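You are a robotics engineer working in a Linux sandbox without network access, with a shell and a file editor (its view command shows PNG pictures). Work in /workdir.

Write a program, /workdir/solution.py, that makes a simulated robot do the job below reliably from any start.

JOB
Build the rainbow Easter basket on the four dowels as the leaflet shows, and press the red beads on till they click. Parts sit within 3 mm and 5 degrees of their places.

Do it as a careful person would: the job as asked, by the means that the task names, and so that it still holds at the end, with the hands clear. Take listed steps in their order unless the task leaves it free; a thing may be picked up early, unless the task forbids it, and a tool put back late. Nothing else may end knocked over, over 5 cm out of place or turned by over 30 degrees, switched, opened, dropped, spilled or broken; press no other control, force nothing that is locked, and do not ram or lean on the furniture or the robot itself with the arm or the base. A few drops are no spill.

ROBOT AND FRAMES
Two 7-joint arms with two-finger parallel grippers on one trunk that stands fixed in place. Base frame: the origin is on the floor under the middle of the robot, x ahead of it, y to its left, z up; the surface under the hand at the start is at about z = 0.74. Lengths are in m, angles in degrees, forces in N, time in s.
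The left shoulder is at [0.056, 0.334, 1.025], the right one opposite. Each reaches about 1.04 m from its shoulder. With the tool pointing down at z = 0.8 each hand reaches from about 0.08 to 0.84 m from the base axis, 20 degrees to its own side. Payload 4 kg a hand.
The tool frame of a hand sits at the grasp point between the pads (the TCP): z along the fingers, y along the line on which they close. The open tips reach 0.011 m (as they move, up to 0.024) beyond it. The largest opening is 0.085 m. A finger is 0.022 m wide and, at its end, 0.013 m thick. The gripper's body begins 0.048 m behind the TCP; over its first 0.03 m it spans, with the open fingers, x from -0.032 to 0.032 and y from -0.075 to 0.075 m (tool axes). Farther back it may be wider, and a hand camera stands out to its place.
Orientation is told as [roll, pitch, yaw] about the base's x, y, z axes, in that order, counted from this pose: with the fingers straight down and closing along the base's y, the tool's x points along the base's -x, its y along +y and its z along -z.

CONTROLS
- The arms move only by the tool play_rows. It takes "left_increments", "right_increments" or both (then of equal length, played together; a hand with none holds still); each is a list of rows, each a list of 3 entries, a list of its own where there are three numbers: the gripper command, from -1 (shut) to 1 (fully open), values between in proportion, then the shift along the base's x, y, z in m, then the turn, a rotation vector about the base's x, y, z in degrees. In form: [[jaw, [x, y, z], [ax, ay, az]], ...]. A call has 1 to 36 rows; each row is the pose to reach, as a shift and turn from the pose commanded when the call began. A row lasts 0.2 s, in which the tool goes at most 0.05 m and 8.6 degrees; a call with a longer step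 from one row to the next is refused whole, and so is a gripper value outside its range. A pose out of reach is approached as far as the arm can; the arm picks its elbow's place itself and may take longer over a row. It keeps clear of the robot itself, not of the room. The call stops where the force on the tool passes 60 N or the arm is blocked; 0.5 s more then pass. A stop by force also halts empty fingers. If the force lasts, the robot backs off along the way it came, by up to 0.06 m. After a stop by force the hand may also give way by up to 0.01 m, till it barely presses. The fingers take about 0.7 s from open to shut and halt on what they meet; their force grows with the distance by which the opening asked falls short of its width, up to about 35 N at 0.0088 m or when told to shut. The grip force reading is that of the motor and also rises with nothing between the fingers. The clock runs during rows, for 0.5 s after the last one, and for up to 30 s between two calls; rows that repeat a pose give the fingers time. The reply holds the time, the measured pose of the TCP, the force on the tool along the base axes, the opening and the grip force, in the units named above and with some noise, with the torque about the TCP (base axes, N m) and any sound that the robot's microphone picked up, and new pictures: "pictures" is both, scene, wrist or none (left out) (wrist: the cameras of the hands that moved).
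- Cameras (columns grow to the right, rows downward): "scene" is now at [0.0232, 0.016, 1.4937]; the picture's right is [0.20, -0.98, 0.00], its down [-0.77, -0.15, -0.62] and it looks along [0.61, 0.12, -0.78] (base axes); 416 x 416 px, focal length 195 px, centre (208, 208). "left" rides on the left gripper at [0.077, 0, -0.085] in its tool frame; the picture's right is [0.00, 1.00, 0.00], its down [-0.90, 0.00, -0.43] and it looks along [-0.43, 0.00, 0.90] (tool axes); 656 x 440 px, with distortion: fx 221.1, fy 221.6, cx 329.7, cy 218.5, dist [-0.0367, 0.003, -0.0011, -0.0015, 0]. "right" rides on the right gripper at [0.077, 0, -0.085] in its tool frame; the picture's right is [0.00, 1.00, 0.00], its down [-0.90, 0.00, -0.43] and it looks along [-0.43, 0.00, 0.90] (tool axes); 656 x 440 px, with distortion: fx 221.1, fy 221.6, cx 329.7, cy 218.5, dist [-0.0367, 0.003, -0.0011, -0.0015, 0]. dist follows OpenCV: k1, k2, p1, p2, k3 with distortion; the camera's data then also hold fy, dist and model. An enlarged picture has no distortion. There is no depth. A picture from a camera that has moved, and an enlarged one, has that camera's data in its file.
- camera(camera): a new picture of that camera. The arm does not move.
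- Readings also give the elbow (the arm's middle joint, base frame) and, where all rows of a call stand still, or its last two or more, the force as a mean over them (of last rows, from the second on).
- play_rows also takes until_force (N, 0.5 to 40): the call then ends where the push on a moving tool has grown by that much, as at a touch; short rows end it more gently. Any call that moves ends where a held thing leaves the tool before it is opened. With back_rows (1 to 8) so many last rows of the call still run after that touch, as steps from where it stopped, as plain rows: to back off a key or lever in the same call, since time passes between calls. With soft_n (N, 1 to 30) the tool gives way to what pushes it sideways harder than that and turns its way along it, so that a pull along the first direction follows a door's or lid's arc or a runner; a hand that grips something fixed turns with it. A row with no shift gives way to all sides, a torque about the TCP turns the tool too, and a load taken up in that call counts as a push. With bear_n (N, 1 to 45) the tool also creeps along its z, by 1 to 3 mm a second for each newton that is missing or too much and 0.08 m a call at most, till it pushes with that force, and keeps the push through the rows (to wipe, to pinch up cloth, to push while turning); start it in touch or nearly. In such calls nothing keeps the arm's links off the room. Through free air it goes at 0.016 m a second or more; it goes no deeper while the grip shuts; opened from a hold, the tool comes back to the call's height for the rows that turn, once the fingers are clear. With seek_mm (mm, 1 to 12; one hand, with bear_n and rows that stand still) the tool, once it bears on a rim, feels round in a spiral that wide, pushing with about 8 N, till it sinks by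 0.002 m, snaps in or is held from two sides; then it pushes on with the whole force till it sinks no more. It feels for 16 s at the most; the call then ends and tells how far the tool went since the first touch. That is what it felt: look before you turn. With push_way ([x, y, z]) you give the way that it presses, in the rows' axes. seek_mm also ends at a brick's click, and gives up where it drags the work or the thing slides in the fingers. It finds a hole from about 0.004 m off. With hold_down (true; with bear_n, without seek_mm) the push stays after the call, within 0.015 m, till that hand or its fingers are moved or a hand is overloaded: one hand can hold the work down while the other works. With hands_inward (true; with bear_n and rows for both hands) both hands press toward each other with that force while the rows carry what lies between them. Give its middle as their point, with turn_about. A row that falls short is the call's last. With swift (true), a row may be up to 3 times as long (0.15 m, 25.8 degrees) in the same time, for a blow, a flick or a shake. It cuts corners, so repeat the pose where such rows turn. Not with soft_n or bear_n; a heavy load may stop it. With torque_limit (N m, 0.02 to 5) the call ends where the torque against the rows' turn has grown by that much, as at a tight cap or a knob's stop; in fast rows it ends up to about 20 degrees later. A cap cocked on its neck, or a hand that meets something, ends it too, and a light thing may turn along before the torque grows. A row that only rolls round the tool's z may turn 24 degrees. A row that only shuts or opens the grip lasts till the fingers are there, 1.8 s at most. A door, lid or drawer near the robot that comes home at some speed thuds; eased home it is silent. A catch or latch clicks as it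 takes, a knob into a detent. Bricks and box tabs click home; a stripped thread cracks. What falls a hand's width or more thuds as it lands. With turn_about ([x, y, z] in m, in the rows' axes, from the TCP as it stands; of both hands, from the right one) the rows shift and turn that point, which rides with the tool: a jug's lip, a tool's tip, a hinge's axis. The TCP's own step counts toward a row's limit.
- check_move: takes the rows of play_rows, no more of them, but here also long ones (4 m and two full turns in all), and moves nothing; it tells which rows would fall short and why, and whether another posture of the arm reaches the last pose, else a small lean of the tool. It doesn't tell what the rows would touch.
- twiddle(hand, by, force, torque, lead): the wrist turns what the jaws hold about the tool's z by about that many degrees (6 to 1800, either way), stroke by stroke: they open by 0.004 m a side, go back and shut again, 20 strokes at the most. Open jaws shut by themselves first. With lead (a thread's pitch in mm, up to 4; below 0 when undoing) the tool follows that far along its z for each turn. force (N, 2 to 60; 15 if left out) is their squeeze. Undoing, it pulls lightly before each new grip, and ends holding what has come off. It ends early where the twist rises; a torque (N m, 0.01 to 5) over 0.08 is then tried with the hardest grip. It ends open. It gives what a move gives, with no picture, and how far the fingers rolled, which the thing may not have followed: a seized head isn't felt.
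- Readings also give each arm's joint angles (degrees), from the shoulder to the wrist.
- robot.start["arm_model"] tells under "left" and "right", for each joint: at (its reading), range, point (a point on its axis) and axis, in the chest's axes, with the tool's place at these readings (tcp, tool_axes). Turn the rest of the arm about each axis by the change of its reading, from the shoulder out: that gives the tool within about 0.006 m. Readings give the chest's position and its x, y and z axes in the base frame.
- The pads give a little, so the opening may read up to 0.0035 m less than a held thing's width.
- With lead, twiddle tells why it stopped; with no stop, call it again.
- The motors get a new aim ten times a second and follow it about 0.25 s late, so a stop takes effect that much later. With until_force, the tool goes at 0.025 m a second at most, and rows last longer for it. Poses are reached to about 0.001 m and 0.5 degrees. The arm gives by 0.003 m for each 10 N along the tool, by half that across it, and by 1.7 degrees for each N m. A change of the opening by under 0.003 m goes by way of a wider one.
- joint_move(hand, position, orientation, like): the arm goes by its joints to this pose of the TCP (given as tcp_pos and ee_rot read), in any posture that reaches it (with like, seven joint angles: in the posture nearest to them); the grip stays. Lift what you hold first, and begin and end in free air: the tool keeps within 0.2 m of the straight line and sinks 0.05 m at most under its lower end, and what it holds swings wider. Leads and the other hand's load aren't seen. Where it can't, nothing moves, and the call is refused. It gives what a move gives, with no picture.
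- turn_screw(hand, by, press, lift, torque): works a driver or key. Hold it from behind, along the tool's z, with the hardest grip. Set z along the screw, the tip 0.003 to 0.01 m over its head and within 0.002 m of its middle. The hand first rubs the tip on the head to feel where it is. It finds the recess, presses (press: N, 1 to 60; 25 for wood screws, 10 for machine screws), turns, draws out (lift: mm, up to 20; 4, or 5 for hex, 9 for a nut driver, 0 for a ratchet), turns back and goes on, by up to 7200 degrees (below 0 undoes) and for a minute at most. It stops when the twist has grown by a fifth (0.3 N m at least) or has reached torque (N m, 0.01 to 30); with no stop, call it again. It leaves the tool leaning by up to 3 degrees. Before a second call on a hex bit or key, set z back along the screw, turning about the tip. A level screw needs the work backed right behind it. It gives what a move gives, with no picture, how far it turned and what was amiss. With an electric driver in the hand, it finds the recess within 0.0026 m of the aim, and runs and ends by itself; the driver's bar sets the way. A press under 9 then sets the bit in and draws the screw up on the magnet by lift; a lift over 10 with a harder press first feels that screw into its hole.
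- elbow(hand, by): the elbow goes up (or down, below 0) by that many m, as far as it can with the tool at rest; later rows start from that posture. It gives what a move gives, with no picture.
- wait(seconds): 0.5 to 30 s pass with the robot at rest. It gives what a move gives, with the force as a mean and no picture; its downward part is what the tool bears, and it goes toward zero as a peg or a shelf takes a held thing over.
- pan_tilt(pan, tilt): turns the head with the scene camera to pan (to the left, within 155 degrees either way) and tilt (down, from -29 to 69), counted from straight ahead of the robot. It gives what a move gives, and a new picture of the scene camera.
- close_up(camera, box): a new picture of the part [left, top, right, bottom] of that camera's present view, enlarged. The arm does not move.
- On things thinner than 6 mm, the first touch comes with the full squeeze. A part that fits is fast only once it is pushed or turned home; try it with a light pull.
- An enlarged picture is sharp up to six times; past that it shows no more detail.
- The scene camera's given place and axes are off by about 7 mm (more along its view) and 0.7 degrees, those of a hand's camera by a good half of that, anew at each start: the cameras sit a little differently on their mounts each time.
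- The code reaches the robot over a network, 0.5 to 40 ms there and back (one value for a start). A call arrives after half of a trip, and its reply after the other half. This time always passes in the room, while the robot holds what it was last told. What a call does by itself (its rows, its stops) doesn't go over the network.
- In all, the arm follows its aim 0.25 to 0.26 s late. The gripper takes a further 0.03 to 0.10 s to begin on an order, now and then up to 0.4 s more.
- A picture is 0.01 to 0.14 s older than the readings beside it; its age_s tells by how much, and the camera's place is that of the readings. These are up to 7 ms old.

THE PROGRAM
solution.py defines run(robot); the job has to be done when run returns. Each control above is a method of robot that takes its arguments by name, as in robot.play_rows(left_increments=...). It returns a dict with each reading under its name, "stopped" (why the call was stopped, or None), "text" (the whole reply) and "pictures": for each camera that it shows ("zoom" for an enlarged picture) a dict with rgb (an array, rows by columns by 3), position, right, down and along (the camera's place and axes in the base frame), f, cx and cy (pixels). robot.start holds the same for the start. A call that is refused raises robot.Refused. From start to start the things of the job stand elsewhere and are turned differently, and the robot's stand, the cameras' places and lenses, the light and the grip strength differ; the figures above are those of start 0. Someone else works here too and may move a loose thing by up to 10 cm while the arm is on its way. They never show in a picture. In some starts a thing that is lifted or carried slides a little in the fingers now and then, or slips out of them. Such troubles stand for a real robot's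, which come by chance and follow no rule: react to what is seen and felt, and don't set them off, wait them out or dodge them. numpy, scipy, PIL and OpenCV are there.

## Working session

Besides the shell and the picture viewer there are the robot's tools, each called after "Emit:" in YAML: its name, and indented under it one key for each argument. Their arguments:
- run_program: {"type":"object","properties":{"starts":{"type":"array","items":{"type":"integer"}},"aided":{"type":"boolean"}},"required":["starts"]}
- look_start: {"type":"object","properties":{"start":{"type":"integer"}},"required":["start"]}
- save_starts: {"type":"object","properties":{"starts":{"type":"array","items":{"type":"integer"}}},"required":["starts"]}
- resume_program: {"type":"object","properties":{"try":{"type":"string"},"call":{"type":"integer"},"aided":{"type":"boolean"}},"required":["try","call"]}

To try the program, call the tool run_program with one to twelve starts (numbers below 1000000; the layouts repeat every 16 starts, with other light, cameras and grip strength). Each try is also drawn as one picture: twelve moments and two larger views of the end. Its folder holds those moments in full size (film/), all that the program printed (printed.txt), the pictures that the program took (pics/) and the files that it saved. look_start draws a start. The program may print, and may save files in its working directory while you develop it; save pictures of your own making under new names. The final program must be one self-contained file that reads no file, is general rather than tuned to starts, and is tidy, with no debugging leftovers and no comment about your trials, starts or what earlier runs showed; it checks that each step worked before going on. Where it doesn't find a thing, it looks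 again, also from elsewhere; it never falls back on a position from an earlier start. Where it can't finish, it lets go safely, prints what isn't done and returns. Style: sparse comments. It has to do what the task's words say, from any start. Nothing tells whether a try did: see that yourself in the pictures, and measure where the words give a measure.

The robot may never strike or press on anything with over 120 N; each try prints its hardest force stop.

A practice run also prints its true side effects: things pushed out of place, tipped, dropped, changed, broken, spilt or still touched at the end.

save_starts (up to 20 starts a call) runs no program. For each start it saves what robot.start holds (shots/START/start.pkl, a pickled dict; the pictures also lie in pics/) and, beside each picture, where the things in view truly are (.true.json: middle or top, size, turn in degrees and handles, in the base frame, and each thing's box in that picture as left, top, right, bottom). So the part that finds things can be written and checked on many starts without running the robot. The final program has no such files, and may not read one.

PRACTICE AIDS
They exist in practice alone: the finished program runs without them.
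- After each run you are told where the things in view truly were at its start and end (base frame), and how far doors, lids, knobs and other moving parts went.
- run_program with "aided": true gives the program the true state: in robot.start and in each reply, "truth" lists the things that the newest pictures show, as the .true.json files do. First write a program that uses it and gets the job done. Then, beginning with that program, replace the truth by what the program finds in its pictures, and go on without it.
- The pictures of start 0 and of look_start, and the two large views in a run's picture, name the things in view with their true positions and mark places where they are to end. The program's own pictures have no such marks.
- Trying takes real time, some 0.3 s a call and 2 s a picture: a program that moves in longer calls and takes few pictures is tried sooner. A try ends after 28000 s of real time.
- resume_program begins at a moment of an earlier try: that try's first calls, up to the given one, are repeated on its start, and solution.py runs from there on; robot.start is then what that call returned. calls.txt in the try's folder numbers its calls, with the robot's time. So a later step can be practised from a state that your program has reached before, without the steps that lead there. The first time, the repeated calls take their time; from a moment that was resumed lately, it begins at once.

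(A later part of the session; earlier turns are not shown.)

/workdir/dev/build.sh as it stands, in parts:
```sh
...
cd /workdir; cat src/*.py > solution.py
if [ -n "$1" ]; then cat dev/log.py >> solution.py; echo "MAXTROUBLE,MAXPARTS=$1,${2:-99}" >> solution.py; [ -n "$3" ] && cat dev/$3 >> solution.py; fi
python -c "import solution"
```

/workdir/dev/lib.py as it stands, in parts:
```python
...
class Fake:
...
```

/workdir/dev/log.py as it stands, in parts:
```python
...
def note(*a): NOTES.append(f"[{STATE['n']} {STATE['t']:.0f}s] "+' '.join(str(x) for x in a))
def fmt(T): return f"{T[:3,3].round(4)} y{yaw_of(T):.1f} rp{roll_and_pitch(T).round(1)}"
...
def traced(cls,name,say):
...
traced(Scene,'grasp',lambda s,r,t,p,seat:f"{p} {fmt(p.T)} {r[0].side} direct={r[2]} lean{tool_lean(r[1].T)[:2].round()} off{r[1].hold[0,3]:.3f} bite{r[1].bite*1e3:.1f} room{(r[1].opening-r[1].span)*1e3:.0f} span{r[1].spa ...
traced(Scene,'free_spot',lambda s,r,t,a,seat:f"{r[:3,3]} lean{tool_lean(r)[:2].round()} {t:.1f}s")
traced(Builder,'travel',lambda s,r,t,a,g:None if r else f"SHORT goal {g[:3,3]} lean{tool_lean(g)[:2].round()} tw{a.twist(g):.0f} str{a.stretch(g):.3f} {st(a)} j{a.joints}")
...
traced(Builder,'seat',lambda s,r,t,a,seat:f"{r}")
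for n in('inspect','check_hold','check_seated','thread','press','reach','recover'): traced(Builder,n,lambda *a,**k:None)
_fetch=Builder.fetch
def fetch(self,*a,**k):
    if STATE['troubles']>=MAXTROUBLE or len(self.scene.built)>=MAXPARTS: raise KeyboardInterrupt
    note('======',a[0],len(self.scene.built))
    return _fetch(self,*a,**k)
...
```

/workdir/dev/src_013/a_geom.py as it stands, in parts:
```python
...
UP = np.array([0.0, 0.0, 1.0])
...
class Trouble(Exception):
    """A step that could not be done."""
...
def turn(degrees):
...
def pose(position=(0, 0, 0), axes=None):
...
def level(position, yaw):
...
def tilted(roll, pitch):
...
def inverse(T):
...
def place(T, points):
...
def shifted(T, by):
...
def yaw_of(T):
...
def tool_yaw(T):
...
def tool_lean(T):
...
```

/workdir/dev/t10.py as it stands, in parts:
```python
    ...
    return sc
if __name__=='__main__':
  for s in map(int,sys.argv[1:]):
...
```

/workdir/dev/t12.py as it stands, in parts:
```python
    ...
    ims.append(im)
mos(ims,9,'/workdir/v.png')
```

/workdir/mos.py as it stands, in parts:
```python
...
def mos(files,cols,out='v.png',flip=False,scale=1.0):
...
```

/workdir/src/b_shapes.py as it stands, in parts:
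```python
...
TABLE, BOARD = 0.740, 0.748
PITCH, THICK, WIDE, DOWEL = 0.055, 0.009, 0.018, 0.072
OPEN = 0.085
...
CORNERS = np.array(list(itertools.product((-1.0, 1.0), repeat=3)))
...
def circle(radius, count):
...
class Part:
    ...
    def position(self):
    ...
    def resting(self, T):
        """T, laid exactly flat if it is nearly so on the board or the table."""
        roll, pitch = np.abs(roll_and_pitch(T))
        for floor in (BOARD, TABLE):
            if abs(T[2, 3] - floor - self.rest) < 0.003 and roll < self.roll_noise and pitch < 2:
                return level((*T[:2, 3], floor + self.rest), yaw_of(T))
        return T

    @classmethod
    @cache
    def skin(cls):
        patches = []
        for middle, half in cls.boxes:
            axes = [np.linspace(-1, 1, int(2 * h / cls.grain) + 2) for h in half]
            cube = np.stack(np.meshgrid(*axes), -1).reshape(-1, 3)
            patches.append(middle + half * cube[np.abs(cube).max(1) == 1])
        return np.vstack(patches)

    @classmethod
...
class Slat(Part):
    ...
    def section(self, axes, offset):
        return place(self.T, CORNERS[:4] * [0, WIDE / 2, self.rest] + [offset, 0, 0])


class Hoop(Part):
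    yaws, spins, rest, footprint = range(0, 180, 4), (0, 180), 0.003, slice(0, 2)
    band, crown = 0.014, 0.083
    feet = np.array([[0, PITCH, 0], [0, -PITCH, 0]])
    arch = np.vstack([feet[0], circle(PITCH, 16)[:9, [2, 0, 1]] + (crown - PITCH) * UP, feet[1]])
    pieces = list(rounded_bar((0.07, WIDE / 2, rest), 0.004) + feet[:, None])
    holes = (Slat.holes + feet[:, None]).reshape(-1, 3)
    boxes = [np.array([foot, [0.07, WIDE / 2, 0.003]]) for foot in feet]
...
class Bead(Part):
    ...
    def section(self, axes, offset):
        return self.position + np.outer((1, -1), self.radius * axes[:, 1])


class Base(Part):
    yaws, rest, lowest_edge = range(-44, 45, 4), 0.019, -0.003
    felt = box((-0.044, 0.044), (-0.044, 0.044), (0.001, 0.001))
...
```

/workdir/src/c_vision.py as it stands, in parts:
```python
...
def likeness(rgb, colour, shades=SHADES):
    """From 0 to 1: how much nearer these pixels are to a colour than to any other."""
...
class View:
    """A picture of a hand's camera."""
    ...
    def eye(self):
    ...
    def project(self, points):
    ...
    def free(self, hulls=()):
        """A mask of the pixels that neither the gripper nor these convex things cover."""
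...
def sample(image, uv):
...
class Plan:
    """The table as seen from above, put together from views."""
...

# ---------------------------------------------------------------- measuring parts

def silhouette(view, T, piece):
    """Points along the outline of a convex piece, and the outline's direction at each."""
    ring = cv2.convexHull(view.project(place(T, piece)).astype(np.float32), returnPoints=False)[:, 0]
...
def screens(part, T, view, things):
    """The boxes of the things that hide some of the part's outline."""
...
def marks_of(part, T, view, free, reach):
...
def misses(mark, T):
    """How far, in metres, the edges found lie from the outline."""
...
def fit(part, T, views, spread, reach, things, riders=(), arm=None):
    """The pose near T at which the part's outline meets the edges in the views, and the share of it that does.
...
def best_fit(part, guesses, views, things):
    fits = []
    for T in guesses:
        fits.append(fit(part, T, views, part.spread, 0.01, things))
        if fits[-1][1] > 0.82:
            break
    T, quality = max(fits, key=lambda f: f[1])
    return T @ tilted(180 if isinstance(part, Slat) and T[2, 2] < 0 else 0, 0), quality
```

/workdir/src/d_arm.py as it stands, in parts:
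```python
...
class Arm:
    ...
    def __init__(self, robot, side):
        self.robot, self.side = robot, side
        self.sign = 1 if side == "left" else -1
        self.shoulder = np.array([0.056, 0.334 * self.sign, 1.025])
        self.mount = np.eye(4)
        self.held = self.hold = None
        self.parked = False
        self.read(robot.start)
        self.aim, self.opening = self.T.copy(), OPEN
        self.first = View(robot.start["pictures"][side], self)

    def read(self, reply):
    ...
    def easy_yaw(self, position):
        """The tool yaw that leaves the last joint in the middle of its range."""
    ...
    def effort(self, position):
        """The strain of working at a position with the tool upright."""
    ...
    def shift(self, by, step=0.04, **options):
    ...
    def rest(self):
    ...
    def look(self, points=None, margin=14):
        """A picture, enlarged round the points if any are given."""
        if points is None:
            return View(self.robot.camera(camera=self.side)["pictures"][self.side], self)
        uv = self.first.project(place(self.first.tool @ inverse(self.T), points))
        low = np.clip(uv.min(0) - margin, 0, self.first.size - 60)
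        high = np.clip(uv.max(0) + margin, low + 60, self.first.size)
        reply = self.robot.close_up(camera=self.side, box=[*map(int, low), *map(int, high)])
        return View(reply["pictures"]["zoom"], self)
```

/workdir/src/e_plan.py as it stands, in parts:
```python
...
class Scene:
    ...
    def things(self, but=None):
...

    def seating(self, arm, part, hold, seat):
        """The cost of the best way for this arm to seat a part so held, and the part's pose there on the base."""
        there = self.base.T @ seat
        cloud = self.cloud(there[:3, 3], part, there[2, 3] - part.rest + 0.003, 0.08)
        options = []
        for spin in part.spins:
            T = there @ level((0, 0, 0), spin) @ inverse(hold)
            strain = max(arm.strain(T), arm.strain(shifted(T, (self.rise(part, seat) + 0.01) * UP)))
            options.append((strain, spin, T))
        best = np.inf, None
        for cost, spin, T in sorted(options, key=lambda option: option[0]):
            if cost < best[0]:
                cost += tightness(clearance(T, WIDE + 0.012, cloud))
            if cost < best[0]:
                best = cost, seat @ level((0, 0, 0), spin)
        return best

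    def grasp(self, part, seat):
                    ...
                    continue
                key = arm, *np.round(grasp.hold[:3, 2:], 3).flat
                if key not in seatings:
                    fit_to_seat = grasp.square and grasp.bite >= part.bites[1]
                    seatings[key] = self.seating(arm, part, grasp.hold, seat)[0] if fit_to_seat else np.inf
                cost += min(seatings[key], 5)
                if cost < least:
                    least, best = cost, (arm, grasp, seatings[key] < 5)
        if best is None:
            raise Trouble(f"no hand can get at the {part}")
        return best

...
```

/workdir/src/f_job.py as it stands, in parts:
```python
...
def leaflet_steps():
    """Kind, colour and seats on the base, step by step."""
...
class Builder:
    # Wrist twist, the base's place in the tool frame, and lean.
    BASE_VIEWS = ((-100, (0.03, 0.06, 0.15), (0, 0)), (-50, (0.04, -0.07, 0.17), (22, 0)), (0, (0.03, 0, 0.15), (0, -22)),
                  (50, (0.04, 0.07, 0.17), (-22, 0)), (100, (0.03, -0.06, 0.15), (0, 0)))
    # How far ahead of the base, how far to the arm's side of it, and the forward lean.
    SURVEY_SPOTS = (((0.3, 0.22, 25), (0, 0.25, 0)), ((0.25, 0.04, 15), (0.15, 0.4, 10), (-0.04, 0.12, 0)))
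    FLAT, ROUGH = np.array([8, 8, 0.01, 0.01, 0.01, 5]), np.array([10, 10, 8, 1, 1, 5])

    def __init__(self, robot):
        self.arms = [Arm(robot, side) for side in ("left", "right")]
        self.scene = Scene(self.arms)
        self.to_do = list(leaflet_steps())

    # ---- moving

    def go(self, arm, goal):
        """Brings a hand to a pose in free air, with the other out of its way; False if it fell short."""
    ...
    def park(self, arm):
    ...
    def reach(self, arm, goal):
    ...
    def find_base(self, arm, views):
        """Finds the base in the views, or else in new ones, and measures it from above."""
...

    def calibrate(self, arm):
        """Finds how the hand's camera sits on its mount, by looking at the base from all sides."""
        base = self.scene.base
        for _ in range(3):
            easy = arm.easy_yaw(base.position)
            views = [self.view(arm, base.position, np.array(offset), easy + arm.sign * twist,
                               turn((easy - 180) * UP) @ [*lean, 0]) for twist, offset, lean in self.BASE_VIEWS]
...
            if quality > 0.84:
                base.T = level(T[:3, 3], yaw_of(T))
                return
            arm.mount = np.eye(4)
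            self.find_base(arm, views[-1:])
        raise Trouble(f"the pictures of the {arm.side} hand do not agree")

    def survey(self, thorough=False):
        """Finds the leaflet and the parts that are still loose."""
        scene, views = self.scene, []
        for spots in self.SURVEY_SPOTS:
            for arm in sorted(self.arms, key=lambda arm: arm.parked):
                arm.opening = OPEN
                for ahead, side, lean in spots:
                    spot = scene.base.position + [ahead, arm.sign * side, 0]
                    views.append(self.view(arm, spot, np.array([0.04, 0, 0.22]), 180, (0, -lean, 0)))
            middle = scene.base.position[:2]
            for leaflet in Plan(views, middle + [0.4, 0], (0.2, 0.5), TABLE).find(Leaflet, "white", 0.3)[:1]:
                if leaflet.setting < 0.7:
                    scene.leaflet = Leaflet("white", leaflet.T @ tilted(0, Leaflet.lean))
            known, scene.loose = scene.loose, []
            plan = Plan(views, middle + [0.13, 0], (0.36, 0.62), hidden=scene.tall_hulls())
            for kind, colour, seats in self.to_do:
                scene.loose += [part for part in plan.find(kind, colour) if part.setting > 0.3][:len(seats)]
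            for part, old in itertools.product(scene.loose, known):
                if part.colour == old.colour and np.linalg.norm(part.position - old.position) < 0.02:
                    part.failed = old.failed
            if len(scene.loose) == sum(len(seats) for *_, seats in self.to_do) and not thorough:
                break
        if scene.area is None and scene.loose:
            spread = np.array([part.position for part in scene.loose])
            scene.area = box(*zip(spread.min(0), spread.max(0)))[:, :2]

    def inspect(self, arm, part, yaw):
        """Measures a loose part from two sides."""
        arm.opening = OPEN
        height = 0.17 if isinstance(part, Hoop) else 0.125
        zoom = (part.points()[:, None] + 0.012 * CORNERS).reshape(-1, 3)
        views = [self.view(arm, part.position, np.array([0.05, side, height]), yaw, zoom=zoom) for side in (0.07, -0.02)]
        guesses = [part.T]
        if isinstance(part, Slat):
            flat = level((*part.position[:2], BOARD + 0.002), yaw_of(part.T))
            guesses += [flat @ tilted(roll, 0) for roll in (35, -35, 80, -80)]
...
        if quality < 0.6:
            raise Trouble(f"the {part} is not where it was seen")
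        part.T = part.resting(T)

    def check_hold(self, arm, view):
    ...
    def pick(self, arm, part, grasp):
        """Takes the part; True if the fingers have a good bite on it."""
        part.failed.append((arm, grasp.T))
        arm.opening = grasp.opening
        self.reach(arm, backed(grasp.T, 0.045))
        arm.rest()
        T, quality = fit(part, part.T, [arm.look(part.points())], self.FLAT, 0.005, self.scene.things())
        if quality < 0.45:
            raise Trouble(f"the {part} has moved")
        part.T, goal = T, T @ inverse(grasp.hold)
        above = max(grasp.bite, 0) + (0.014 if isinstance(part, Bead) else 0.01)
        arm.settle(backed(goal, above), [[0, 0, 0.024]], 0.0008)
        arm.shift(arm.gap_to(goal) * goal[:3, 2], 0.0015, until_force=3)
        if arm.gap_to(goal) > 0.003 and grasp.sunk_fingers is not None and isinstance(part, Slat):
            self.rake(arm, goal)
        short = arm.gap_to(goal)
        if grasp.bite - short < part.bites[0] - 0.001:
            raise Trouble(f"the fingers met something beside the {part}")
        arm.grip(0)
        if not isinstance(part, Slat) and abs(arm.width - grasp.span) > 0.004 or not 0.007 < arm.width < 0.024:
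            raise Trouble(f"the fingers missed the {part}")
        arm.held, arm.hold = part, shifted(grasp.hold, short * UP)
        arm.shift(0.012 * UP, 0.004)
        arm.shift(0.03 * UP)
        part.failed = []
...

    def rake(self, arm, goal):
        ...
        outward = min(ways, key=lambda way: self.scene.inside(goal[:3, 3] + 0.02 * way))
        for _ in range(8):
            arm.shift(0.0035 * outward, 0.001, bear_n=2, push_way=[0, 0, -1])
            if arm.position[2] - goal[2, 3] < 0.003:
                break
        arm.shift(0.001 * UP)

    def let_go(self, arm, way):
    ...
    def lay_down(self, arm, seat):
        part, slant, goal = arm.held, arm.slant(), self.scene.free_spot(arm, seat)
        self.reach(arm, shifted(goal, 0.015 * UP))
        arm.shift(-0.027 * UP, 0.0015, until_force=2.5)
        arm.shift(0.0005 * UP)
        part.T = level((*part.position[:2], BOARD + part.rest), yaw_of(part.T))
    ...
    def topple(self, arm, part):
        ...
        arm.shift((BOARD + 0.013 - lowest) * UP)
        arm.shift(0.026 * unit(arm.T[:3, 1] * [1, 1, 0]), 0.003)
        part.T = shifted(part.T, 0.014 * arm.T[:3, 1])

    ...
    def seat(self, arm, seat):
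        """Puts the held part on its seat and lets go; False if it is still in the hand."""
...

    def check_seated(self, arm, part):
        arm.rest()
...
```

```bash
cd /workdir; python - <<'E'
def sub(f,a,b):
    s=open(f).read(); assert s.count(a)==1,(f,a,s.count(a)); open(f,'w').write(s.replace(a,b))
def cut(f,a,b,new):
    s=open(f).read(); i=s.index(a); j=s.index(b,i) if b else len(s); open(f,'w').write(s[:i]+new+s[j:])
V='src/c_vision.py'; A='src/d_arm.py'; P='src/e_plan.py'; J='src/f_job.py'; S='src/b_shapes.py'
sub(J,"arm.shift(0.026 * unit","arm.shift(0.033 * unit"); sub(J,"0.014 * arm.T[:3, 1]","0.018 * arm.T[:3, 1]")
sub(J,"        for _ in range(8):\n            arm.shift(0.0035","        for _ in range(5):\n            arm.shift(0.0035")
sub(S,'''    @classmethod
    @cache
    def skin''','''    def guesses(self, points):
        """Poses that would explain these points in space."""
        return []

    @classmethod
    @cache
    def skin''')
sub(S,'''        return place(self.T, CORNERS[:4] * [0, WIDE / 2, self.rest] + [offset, 0, 0])
''','''        return place(self.T, CORNERS[:4] * [0, WIDE / 2, self.rest] + [offset, 0, 0])

    def guesses(self, points):
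        middle = points.mean(0)
        x, y, z = way = np.linalg.svd(points - middle, full_matrices=False)[2][0]
        low, high = np.percentile((points - middle) @ way, (1, 99))
        yaw, pitch = np.degrees([np.arctan2(y, x), -np.arcsin(z)])
        return [level(middle + along * way, yaw) @ tilted(roll, pitch)
                for roll in (0, 35, -35, 85) for along in (low + 0.069, high - 0.069)]
''')
sub(S,'''        return self.position + np.outer((1, -1), self.radius * axes[:, 1])
''','''        return self.position + np.outer((1, -1), self.radius * axes[:, 1])

    def guesses(self, points):
        return [pose(np.median(points, axis=0))]
''')
sub(V,'''

# ---------------------------------------------------------------- measuring parts
''','''

def carve(views, colour, middle, things):
    """The points in space round the middle that the views agree to be of this colour, apart from the known things."""
    known = [place(thing.T, piece) for thing in things for shade, piece in thing.outlines if shade == colour]
    cells = np.vstack([Plan.cells(middle, (0.17, 0.17), z)[::2, ::2] for z in np.arange(TABLE, TABLE + 0.15, 0.004)])
    votes = sum(sample(likeness(view.rgb, colour) * view.free(known), view.project(cells)) for view in views)
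    return cells[votes > max(0.75 * votes.max(), 2.2)]


# ---------------------------------------------------------------- measuring parts
''')
sub(V,'''    fits = []
    for T in guesses:''','''    fits = [(part.T, 0)]
    for T in guesses:''')
sub(P,'''        if best is None:
            raise Trouble(f"no room to lay the {part} down")
        return best''','''        return best''')
sub(P,'''    def seating(self''','''    def sits_on(self, part, T, seat):
        """Whether a part at T is on this seat, whichever way round."""
        places = place(self.base.T @ seat, part.holes if len(part.holes) else [[0, 0, 0]])
        return cKDTree(places).query(place(T, part.holes if len(part.holes) else [[0, 0, 0]]))[0].max() < 0.004

    def seating(self''')
sub(A,"self.held = self.hold = None","self.held = self.hold = self.source = None")
cut(J,'    def calibrate','    def survey','''    def views_round(self, arm, spot):
        easy = arm.easy_yaw(spot)
        return [self.view(arm, spot, np.array(offset), easy + arm.sign * twist, turn((easy - 180) * UP) @ [*lean, 0])
                for twist, offset, lean in self.ROUND_VIEWS]

    def calibrate(self, arm):
        """Finds how the hand's camera sits on its mount, by looking at the base from all sides."""
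        base = self.scene.base
        for _ in range(3):
            views = self.views_round(arm, base.position)
            T, quality = fit(base, base.T, views, np.array([10, 10, 0.5, 0.3, 0.3, 5]), 0.012, [base], arm=arm)
            if quality > 0.84:
                base.T = level(T[:3, 3], yaw_of(T))
                return
            arm.mount = np.eye(4)
            self.find_base(arm, views[-1:])
        raise Trouble(f"the pictures of the {arm.side} hand do not agree")

''')
sub(J,"BASE_VIEWS = ","ROUND_VIEWS = "); sub(J,"# Wrist twist, the base's place in the tool frame, and lean.","# Wrist twist, the spot's place in the tool frame, and lean.")
sub(J,'''    def inspect(self''','''    def hunt(self, part, spot, guesses=()):
        """Finds a part near a spot, however it has fallen."""
        arm = min(self.arms, key=lambda arm: arm.effort(spot))
        arm.opening = OPEN
        views = self.views_round(arm, spot)
        points = carve(views, part.colour, spot[:2], self.scene.things(part))
        guesses = [*guesses, *(part.guesses(points) if len(points) > 10 else ())]
        T, quality = best_fit(part, guesses, views, self.scene.things())
        if quality > 0.55:
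            part.T = part.resting(T)
        return quality > 0.55

    def inspect(self''')
sub(J,'''        if quality < 0.6:
            raise Trouble(f"the {part} is not where it was seen")
        part.T = part.resting(T)
''','''        if quality > 0.6:
            part.T = part.resting(T)
        elif not self.hunt(part, part.position):
            raise Trouble(f"the {part} is not where it was seen")
''')
sub(J,"arm.held, arm.hold = part, shifted(grasp.hold, short * UP)","arm.held, arm.hold, arm.source = part, shifted(grasp.hold, short * UP), arm.T")
sub(J,'''        self.reach(arm, shifted(goal, 0.015 * UP))
        arm.shift(-0.027 * UP, 0.0015, until_force=2.5)
''','''        if goal is None or not self.go(arm, shifted(goal, 0.015 * UP)):
            goal = arm.source
            self.go(arm, shifted(goal, 0.015 * UP))
        arm.shift((goal[2, 3] - 0.012 - arm.position[2]) * UP, 0.0015, until_force=2.5)
''')
cut(J,'    def check_seated',None,'''    def check_seated(self, arm, part, seat):
        arm.rest()
        view = arm.look(part.points())
        T, quality = fit(part, part.T, [view], np.array([2, 2, 3, 1, 2, 1]), 0.004, self.scene.things())
        if quality < 0.4 or not self.scene.sits_on(part, T, seat):
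            raise Trouble(f"the {part} is not on its seat")

    # ---- the order of work

    def next_part(self, kind, colour, seats):
        """The part to go on with: one that has fallen on the basket, or else the one nearest the busy hand."""
        scene = self.scene
        parts = [part for part in scene.loose if part.colour == colour]
        if len(parts) < len(seats):
            fallen = kind(colour, scene.base.T)
            if self.hunt(fallen, scene.base.position, [scene.base.T @ seat for seat in seats]):
                scene.loose.append(fallen)
                return fallen
        if not parts:
            raise Trouble(f"no {colour} {kind.__name__.lower()} is to be seen")
        side = min(self.arms, key=lambda arm: arm.parked).sign
        return max(parts, key=lambda part: side * part.position[1] + 100 * max(part.position[2] - BOARD - 0.012, 0))

    def fetch(self, kind, colour, seats):
        """One go at the next part of a step."""
        scene = self.scene
        part = self.next_part(kind, colour, seats)
        taken = [i for i, seat in enumerate(seats) if kind is not Bead and scene.sits_on(part, part.T, seat)]
        if not taken:
            arm, grasp, _ = scene.grasp(part, seats[0])
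            self.inspect(arm, part, tool_yaw(grasp.T))
            arm, grasp, direct = scene.grasp(part, seats[0])
            if not (self.pick(arm, part, grasp) and direct and self.seat(arm, seats[0])):
                return self.lay_down(arm, seats[0])
            self.check_seated(arm, part, seats[0])
        scene.loose.remove(part)
        scene.built.append(part)
        del seats[taken[0] if taken else 0]

    def empty_hands(self):
        for arm in self.arms:
            if arm.held:
                self.lay_down(arm, self.to_do[0][2][0])
            elif not arm.parked and arm.opening < OPEN:
                self.let_go(arm, -0.04 * arm.T[:3, 2])

    def fill_seat(self, kind, colour, seats):
        side = min(self.arms, key=lambda arm: arm.parked).sign
        seats.sort(key=lambda seat: -side * (self.scene.base.T @ seat)[1, 3])
        count, troubles, in_doubt = len(seats), 0, False
        for _ in range(10):
            try:
                if in_doubt:
                    self.empty_hands()
                    self.survey(thorough=troubles > 1)
                    in_doubt = False
                self.fetch(kind, colour, seats)
            except self.mishaps as trouble:
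                print(f"Trying again: {trouble}.")
                troubles, in_doubt = troubles + 1, True
            if len(seats) < count:
                return
        raise Trouble(f"a {colour} {kind.__name__.lower()} could not be fitted")

    def build(self):
        for arm in self.arms:
            self.park(arm)
        self.find_base(self.arms[0], [arm.first for arm in self.arms])
        for arm in self.arms:
            self.calibrate(arm)
        self.survey()
        while self.to_do:
            self.fill_seat(*self.to_do[0])
            self.to_do = [step for step in self.to_do if step[2]]


def run(robot):
    builder = Builder(robot)
    try:
        builder.build()
    except builder.mishaps as trouble:
        left = ", ".join(f"{len(seats)} {colour} {kind.__name__.lower()}" for kind, colour, seats in builder.to_do)
        print(f"Stopped: {trouble}. Not fitted: {left}.")
        with suppress(*builder.mishaps):
            builder.empty_hands()
    for arm in builder.arms:
        builder.park(arm)
''')
sub(J,"        self.to_do = list(leaflet_steps())\n","        self.to_do = list(leaflet_steps())\n        self.mishaps = Trouble, robot.Refused\n")
L='dev/log.py'
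sub(L,"'reach','recover')","'reach','empty_hands','next_part')"); sub(L,"note('======',a[0],len","note('======',a[1],len")
sub(L,'''f"{r[:3,3]} lean{tool_lean(r)[:2].round()} {t:.1f}s")''','''"None" if r is None else f"{r[:3,3]} lean{tool_lean(r)[:2].round()} {t:.1f}s")
traced(Builder,'hunt',lambda s,r,t,p,*a:f"{r} {p} {fmt(p.T)} {t:.1f}s")''')
E
dev/build.sh 7 99; cd dev; cat > df.py <<'E'
# df.py cols run:nums... : draw logged fits by picture number
from lib import *
import functools,os
def load(run):
    return pickle.load(open(f'/workdir/runs/{run}/fits.pkl','rb'))
@functools.cache
def files(run):
    ns=[int(l.split()[0])+1 for l in open(f'/workdir/runs/{run}/calls.txt') if l.split()[-1] in('camera','close_up')]
    fs=sorted((f for f in glob.glob(f'/workdir/runs/{run}/pics/*.png') if not os.path.basename(f).startswith('000')),key=lambda f:int(os.path.basename(f).split('_')[0]))
    return dict(zip(ns[::-1],fs[::-1]))
def views(run,F):
    V=[]
    for v in F['views']:
        a=Fake(v['side']); a.T=v['tool']; a.width=v['width']; a.mount=v['mount']; p=dict(v['pic'])
        f=files(run)[p['n']]; p['rgb']=cv2.imread(f)[...,::-1].copy(); V.append(View(p,a))
    return V
def rebuild(F):
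    part=globals()[F['kind']](F['colour'],F['T']); things=[]; riders=[]
    for k,c,T,me,rider in F['things']:
        t=part if me else globals()[k](c,T); things.append(t)
        if rider: riders.append(t)
    return part,things,riders
def picture(v,part,things,riders,R):
    im=np.clip(v.picture['rgb'],0,255).astype(np.uint8)[...,::-1].copy()
    for m in (part,*riders):
        T=R@inverse(part.T)@m.T; fr=v.free(screens(m,T,v,things))
        if m is part: cv2.drawContours(im,cv2.findContours(fr,cv2.RETR_LIST,cv2.CHAIN_APPROX_NONE)[0],-1,(255,255,0),1)
        for k in marks_of(m,T,v,fr,.0012):
            for u,d in zip(k['uv'],misses(k,T)): cv2.circle(im,tuple(np.round(u).astype(int)),1,(0,255,0) if abs(d)<.0005 else (0,0,255),-1)
    return im
if __name__=='__main__':
    ims=[]
    for arg in sys.argv[2:]:
        run,ns=arg.split(':'); L=load(run)
        for n in ns.split(','):
            if n.endswith('p'):
                ims.append(cv2.imread(files(run)[int(n[:-1])])); continue
            F=max([F for F in L if any(v['pic'].get('n')==int(n.rstrip('b')) for v in F['views']) and (F['kind']=='Base')==n.endswith('b')],key=lambda F:F['q'])
            for v in views(run,F):
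                im=picture(v,*rebuild(F),F['R']); cv2.putText(im,f"{run[4:]} {v.picture['n']} q{F['q']:.2f}",(3,18),0,.6,(0,255,255),2); ims.append(im)
    mos(ims,int(sys.argv[1]),'/workdir/v.png',scale=min(1,2.4/int(sys.argv[1])))
E
cat > t13.py <<'E'
# composite base fits on run 013 pictures
from df import *
for run in ('013_start6','013_start9'):
    L=load(run); steps=list(leaflet_steps()); out=[]
    B=[F for F in L if F['kind']=='Base' and F['q']>.9][-4]['R']
    B=[F for F in L if F['kind']=='Base' and len(F['hidden'])>16 and F['q']>.9][0]['R']; base=Base('green',B)
    built=[k(c,B@s) for k,c,ss in steps[:7] for s in ss]
    for F in [F for F in L if F['kind']=='Base' and len(F['hidden'])>26][:12]:
        v=views(run,F); t0=time.time()
        T,q=fit(base,B,v,Builder.FLAT,.004,[base]+built,built[-6:])
        print(run,v[0].picture['n'],'old',round(F['q'],2),'new',round(q,2),((T-B)[:2,3]*1e3).round(1),round(yaw_of(T)-yaw_of(B),2),round(time.time()-t0,1))
E
python t13.py
```

```text
013_start6 569 old 0.98 new 0.52 [1.2 0.4] -0.05 0.9
013_start6 603 old 0.4 new 0.72 [1.5 0.5] -0.16 0.9
013_start6 611 old 0.45 new 0.77 [0.1 0.3] -0.14 1.0
013_start6 617 old 0.75 new 0.8 [0.2 0.1] -0.09 1.0
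013_start6 620 old 0.4 new 0.73 [1.4 0.6] -0.21 0.9
013_start6 628 old 0.45 new 0.79 [0.1 0.1] -0.14 0.9
013_start6 634 old 0.0 new 0.79 [-0.   0.1] -0.03 0.9
013_start6 640 old 0.0 new 0.78 [0.1 0.3] -0.11 1.1
013_start6 683 old 0.38 new 0.69 [0.4 0.6] -0.13 0.9
013_start6 688 old 0.14 new 0.82 [0.1 0.3] -0.15 1.0
013_start6 694 old 0.77 new 0.8 [0.1 0.2] -0.1 1.0
013_start6 697 old 0.99 new 0.68 [0.1 0.7] -0.17 0.9
013_start9 457 old 0.97 new 0.5 [-0.1  0.2] 0.07 1.0
013_start9 491 old 0.98 new 0.73 [-0.4 -0.4] 0.06 1.0
013_start9 518 old 0.15 new 0.87 [-0.3 -0. ] 0.07 0.8
013_start9 526 old 0.4 new 0.8 [-0.   0.1] -0.01 1.2
013_start9 533 old 0.0 new 0.82 [ 0.1 -0. ] -0.04 0.9
013_start9 539 old 0.0 new 0.82 [0.1 0. ] 0.03 0.9
013_start9 578 old 0.15 new 0.72 [-0.2 -0.8] 0.52 0.8
013_start9 587 old 0.79 new 0.8 [-0.2 -0.3] 0.11 1.1
013_start9 590 old 0.54 new 0.81 [-0.3 -0.7] 0.22 1.0
013_start9 616 old 0.96 new 0.68 [-0.3 -0. ] 0.38 0.9
013_start9 644 old 0.2 new 0.66 [0.8 0.7] 0.32 1.0
013_start9 652 old 0.0 new 0.73 [0.5 0.6] 0.28 1.1
```

```bash
cd /workdir/dev; cat > t13.py <<'E'
from df import *
ims=[]
for run in ('013_start6','013_start9'):
    L=load(run); steps=list(leaflet_steps()); out=[]
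    B=[F for F in L if F['kind']=='Base' and len(F['hidden'])>16 and F['q']>.9][0]['R']; base=Base('green',B)
    built=[k(c,B@s) for k,c,ss in steps[:7] for s in ss]
    for F in [F for F in L if F['kind']=='Base' and len(F['hidden'])>26][1:12:2]:
        v=views(run,F); o=[]
        for sp in (Builder.FLAT,np.array([8,8,1.5,.01,.01,5])):
            T,q=fit(base,B,v,sp,.004,[base]+built,built[-6:]); o.append((round(q,2),((T-B)[:3,3]*1e3).round(1)))
        if len(ims)<4 and 'dist' not in v[0].picture: ims.append(picture(v[0],base,[base]+built,built[-6:],T))
        w=[]
        for d in (level((.006,0,0),0),level((.007,.007,0),5),level((0,.02,0),0),level((.03,.03,0),10)):
            b2=Base('green',B@d); bl=[k(c,b2.T@s) for k,c,ss in steps[:7] for s in ss]
            T2,q=fit(b2,b2.T,v,Builder.FLAT,.004,[b2]+bl,bl[-6:]); w.append(f"{q:.2f}/{np.linalg.norm((T2-T)[:2,3])*1e3:.0f}")
        print(run,v[0].picture['n'],*o,w)
mos(ims,2,'/workdir/v.png')
E
python t13.py
```

```text
013_start6 603 (np.float64(0.72), array([1.5, 0.5, 0. ])) (np.float64(0.72), array([1.6, 0.7, 0.4])) ['0.67/1', '0.66/1', '0.14/19', '0.05/38']
013_start6 617 (np.float64(0.8), array([0.2, 0.1, 0. ])) (np.float64(0.79), array([ 0.1, -0. ,  0.6])) ['0.70/0', '0.23/4', '0.23/17', '0.05/32']
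013_start6 628 (np.float64(0.79), array([0.1, 0.1, 0. ])) (np.float64(0.78), array([ 0. , -0. ,  0.5])) ['0.70/0', '0.52/0', '0.22/18', '0.04/48']
013_start6 640 (np.float64(0.78), array([0.1, 0.3, 0. ])) (np.float64(0.78), array([0.1, 0.3, 0.4])) ['0.72/0', '0.55/0', '0.18/17', '0.03/37']
013_start6 688 (np.float64(0.82), array([0.1, 0.3, 0. ])) (np.float64(0.81), array([0. , 0. , 0.7])) ['0.70/0', '0.54/0', '0.22/17', '0.02/40']
013_start6 697 (np.float64(0.68), array([ 0.1,  0.7, -0. ])) (np.float64(0.68), array([-0.1,  0.7, -0.7])) ['0.31/9', '0.28/1', '0.28/16', '0.02/44']
013_start9 491 (np.float64(0.73), array([-0.4, -0.4,  0. ])) (np.float64(0.82), array([-0.4, -0.3,  1. ])) ['0.55/0', '0.45/1', '0.26/18', '0.03/43']
013_start9 526 (np.float64(0.8), array([-0. ,  0.1,  0. ])) (np.float64(0.84), array([ 0.1, -0.1,  1. ])) ['0.75/0', '0.56/0', '0.21/16', '0.04/40']
013_start9 539 (np.float64(0.82), array([0.1, 0. , 0. ])) (np.float64(0.87), array([0.2, 0. , 1.3])) ['0.76/0', '0.59/0', '0.19/18', '0.03/40']
013_start9 587 (np.float64(0.8), array([-0.2, -0.3,  0. ])) (np.float64(0.84), array([-0.1, -0.2,  1.2])) ['0.73/0', '0.57/0', '0.17/18', '0.04/42']
013_start9 616 (np.float64(0.68), array([-0.3, -0. ,  0. ])) (np.float64(0.74), array([-0. , -0.1,  0.8])) ['0.26/5', '0.21/1', '0.22/17', '0.02/53']
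013_start9 652 (np.float64(0.73), array([0.5, 0.6, 0. ])) (np.float64(0.76), array([0.7, 0.5, 1.1])) ['0.68/0', '0.52/0', '0.16/16', '0.05/35']
```

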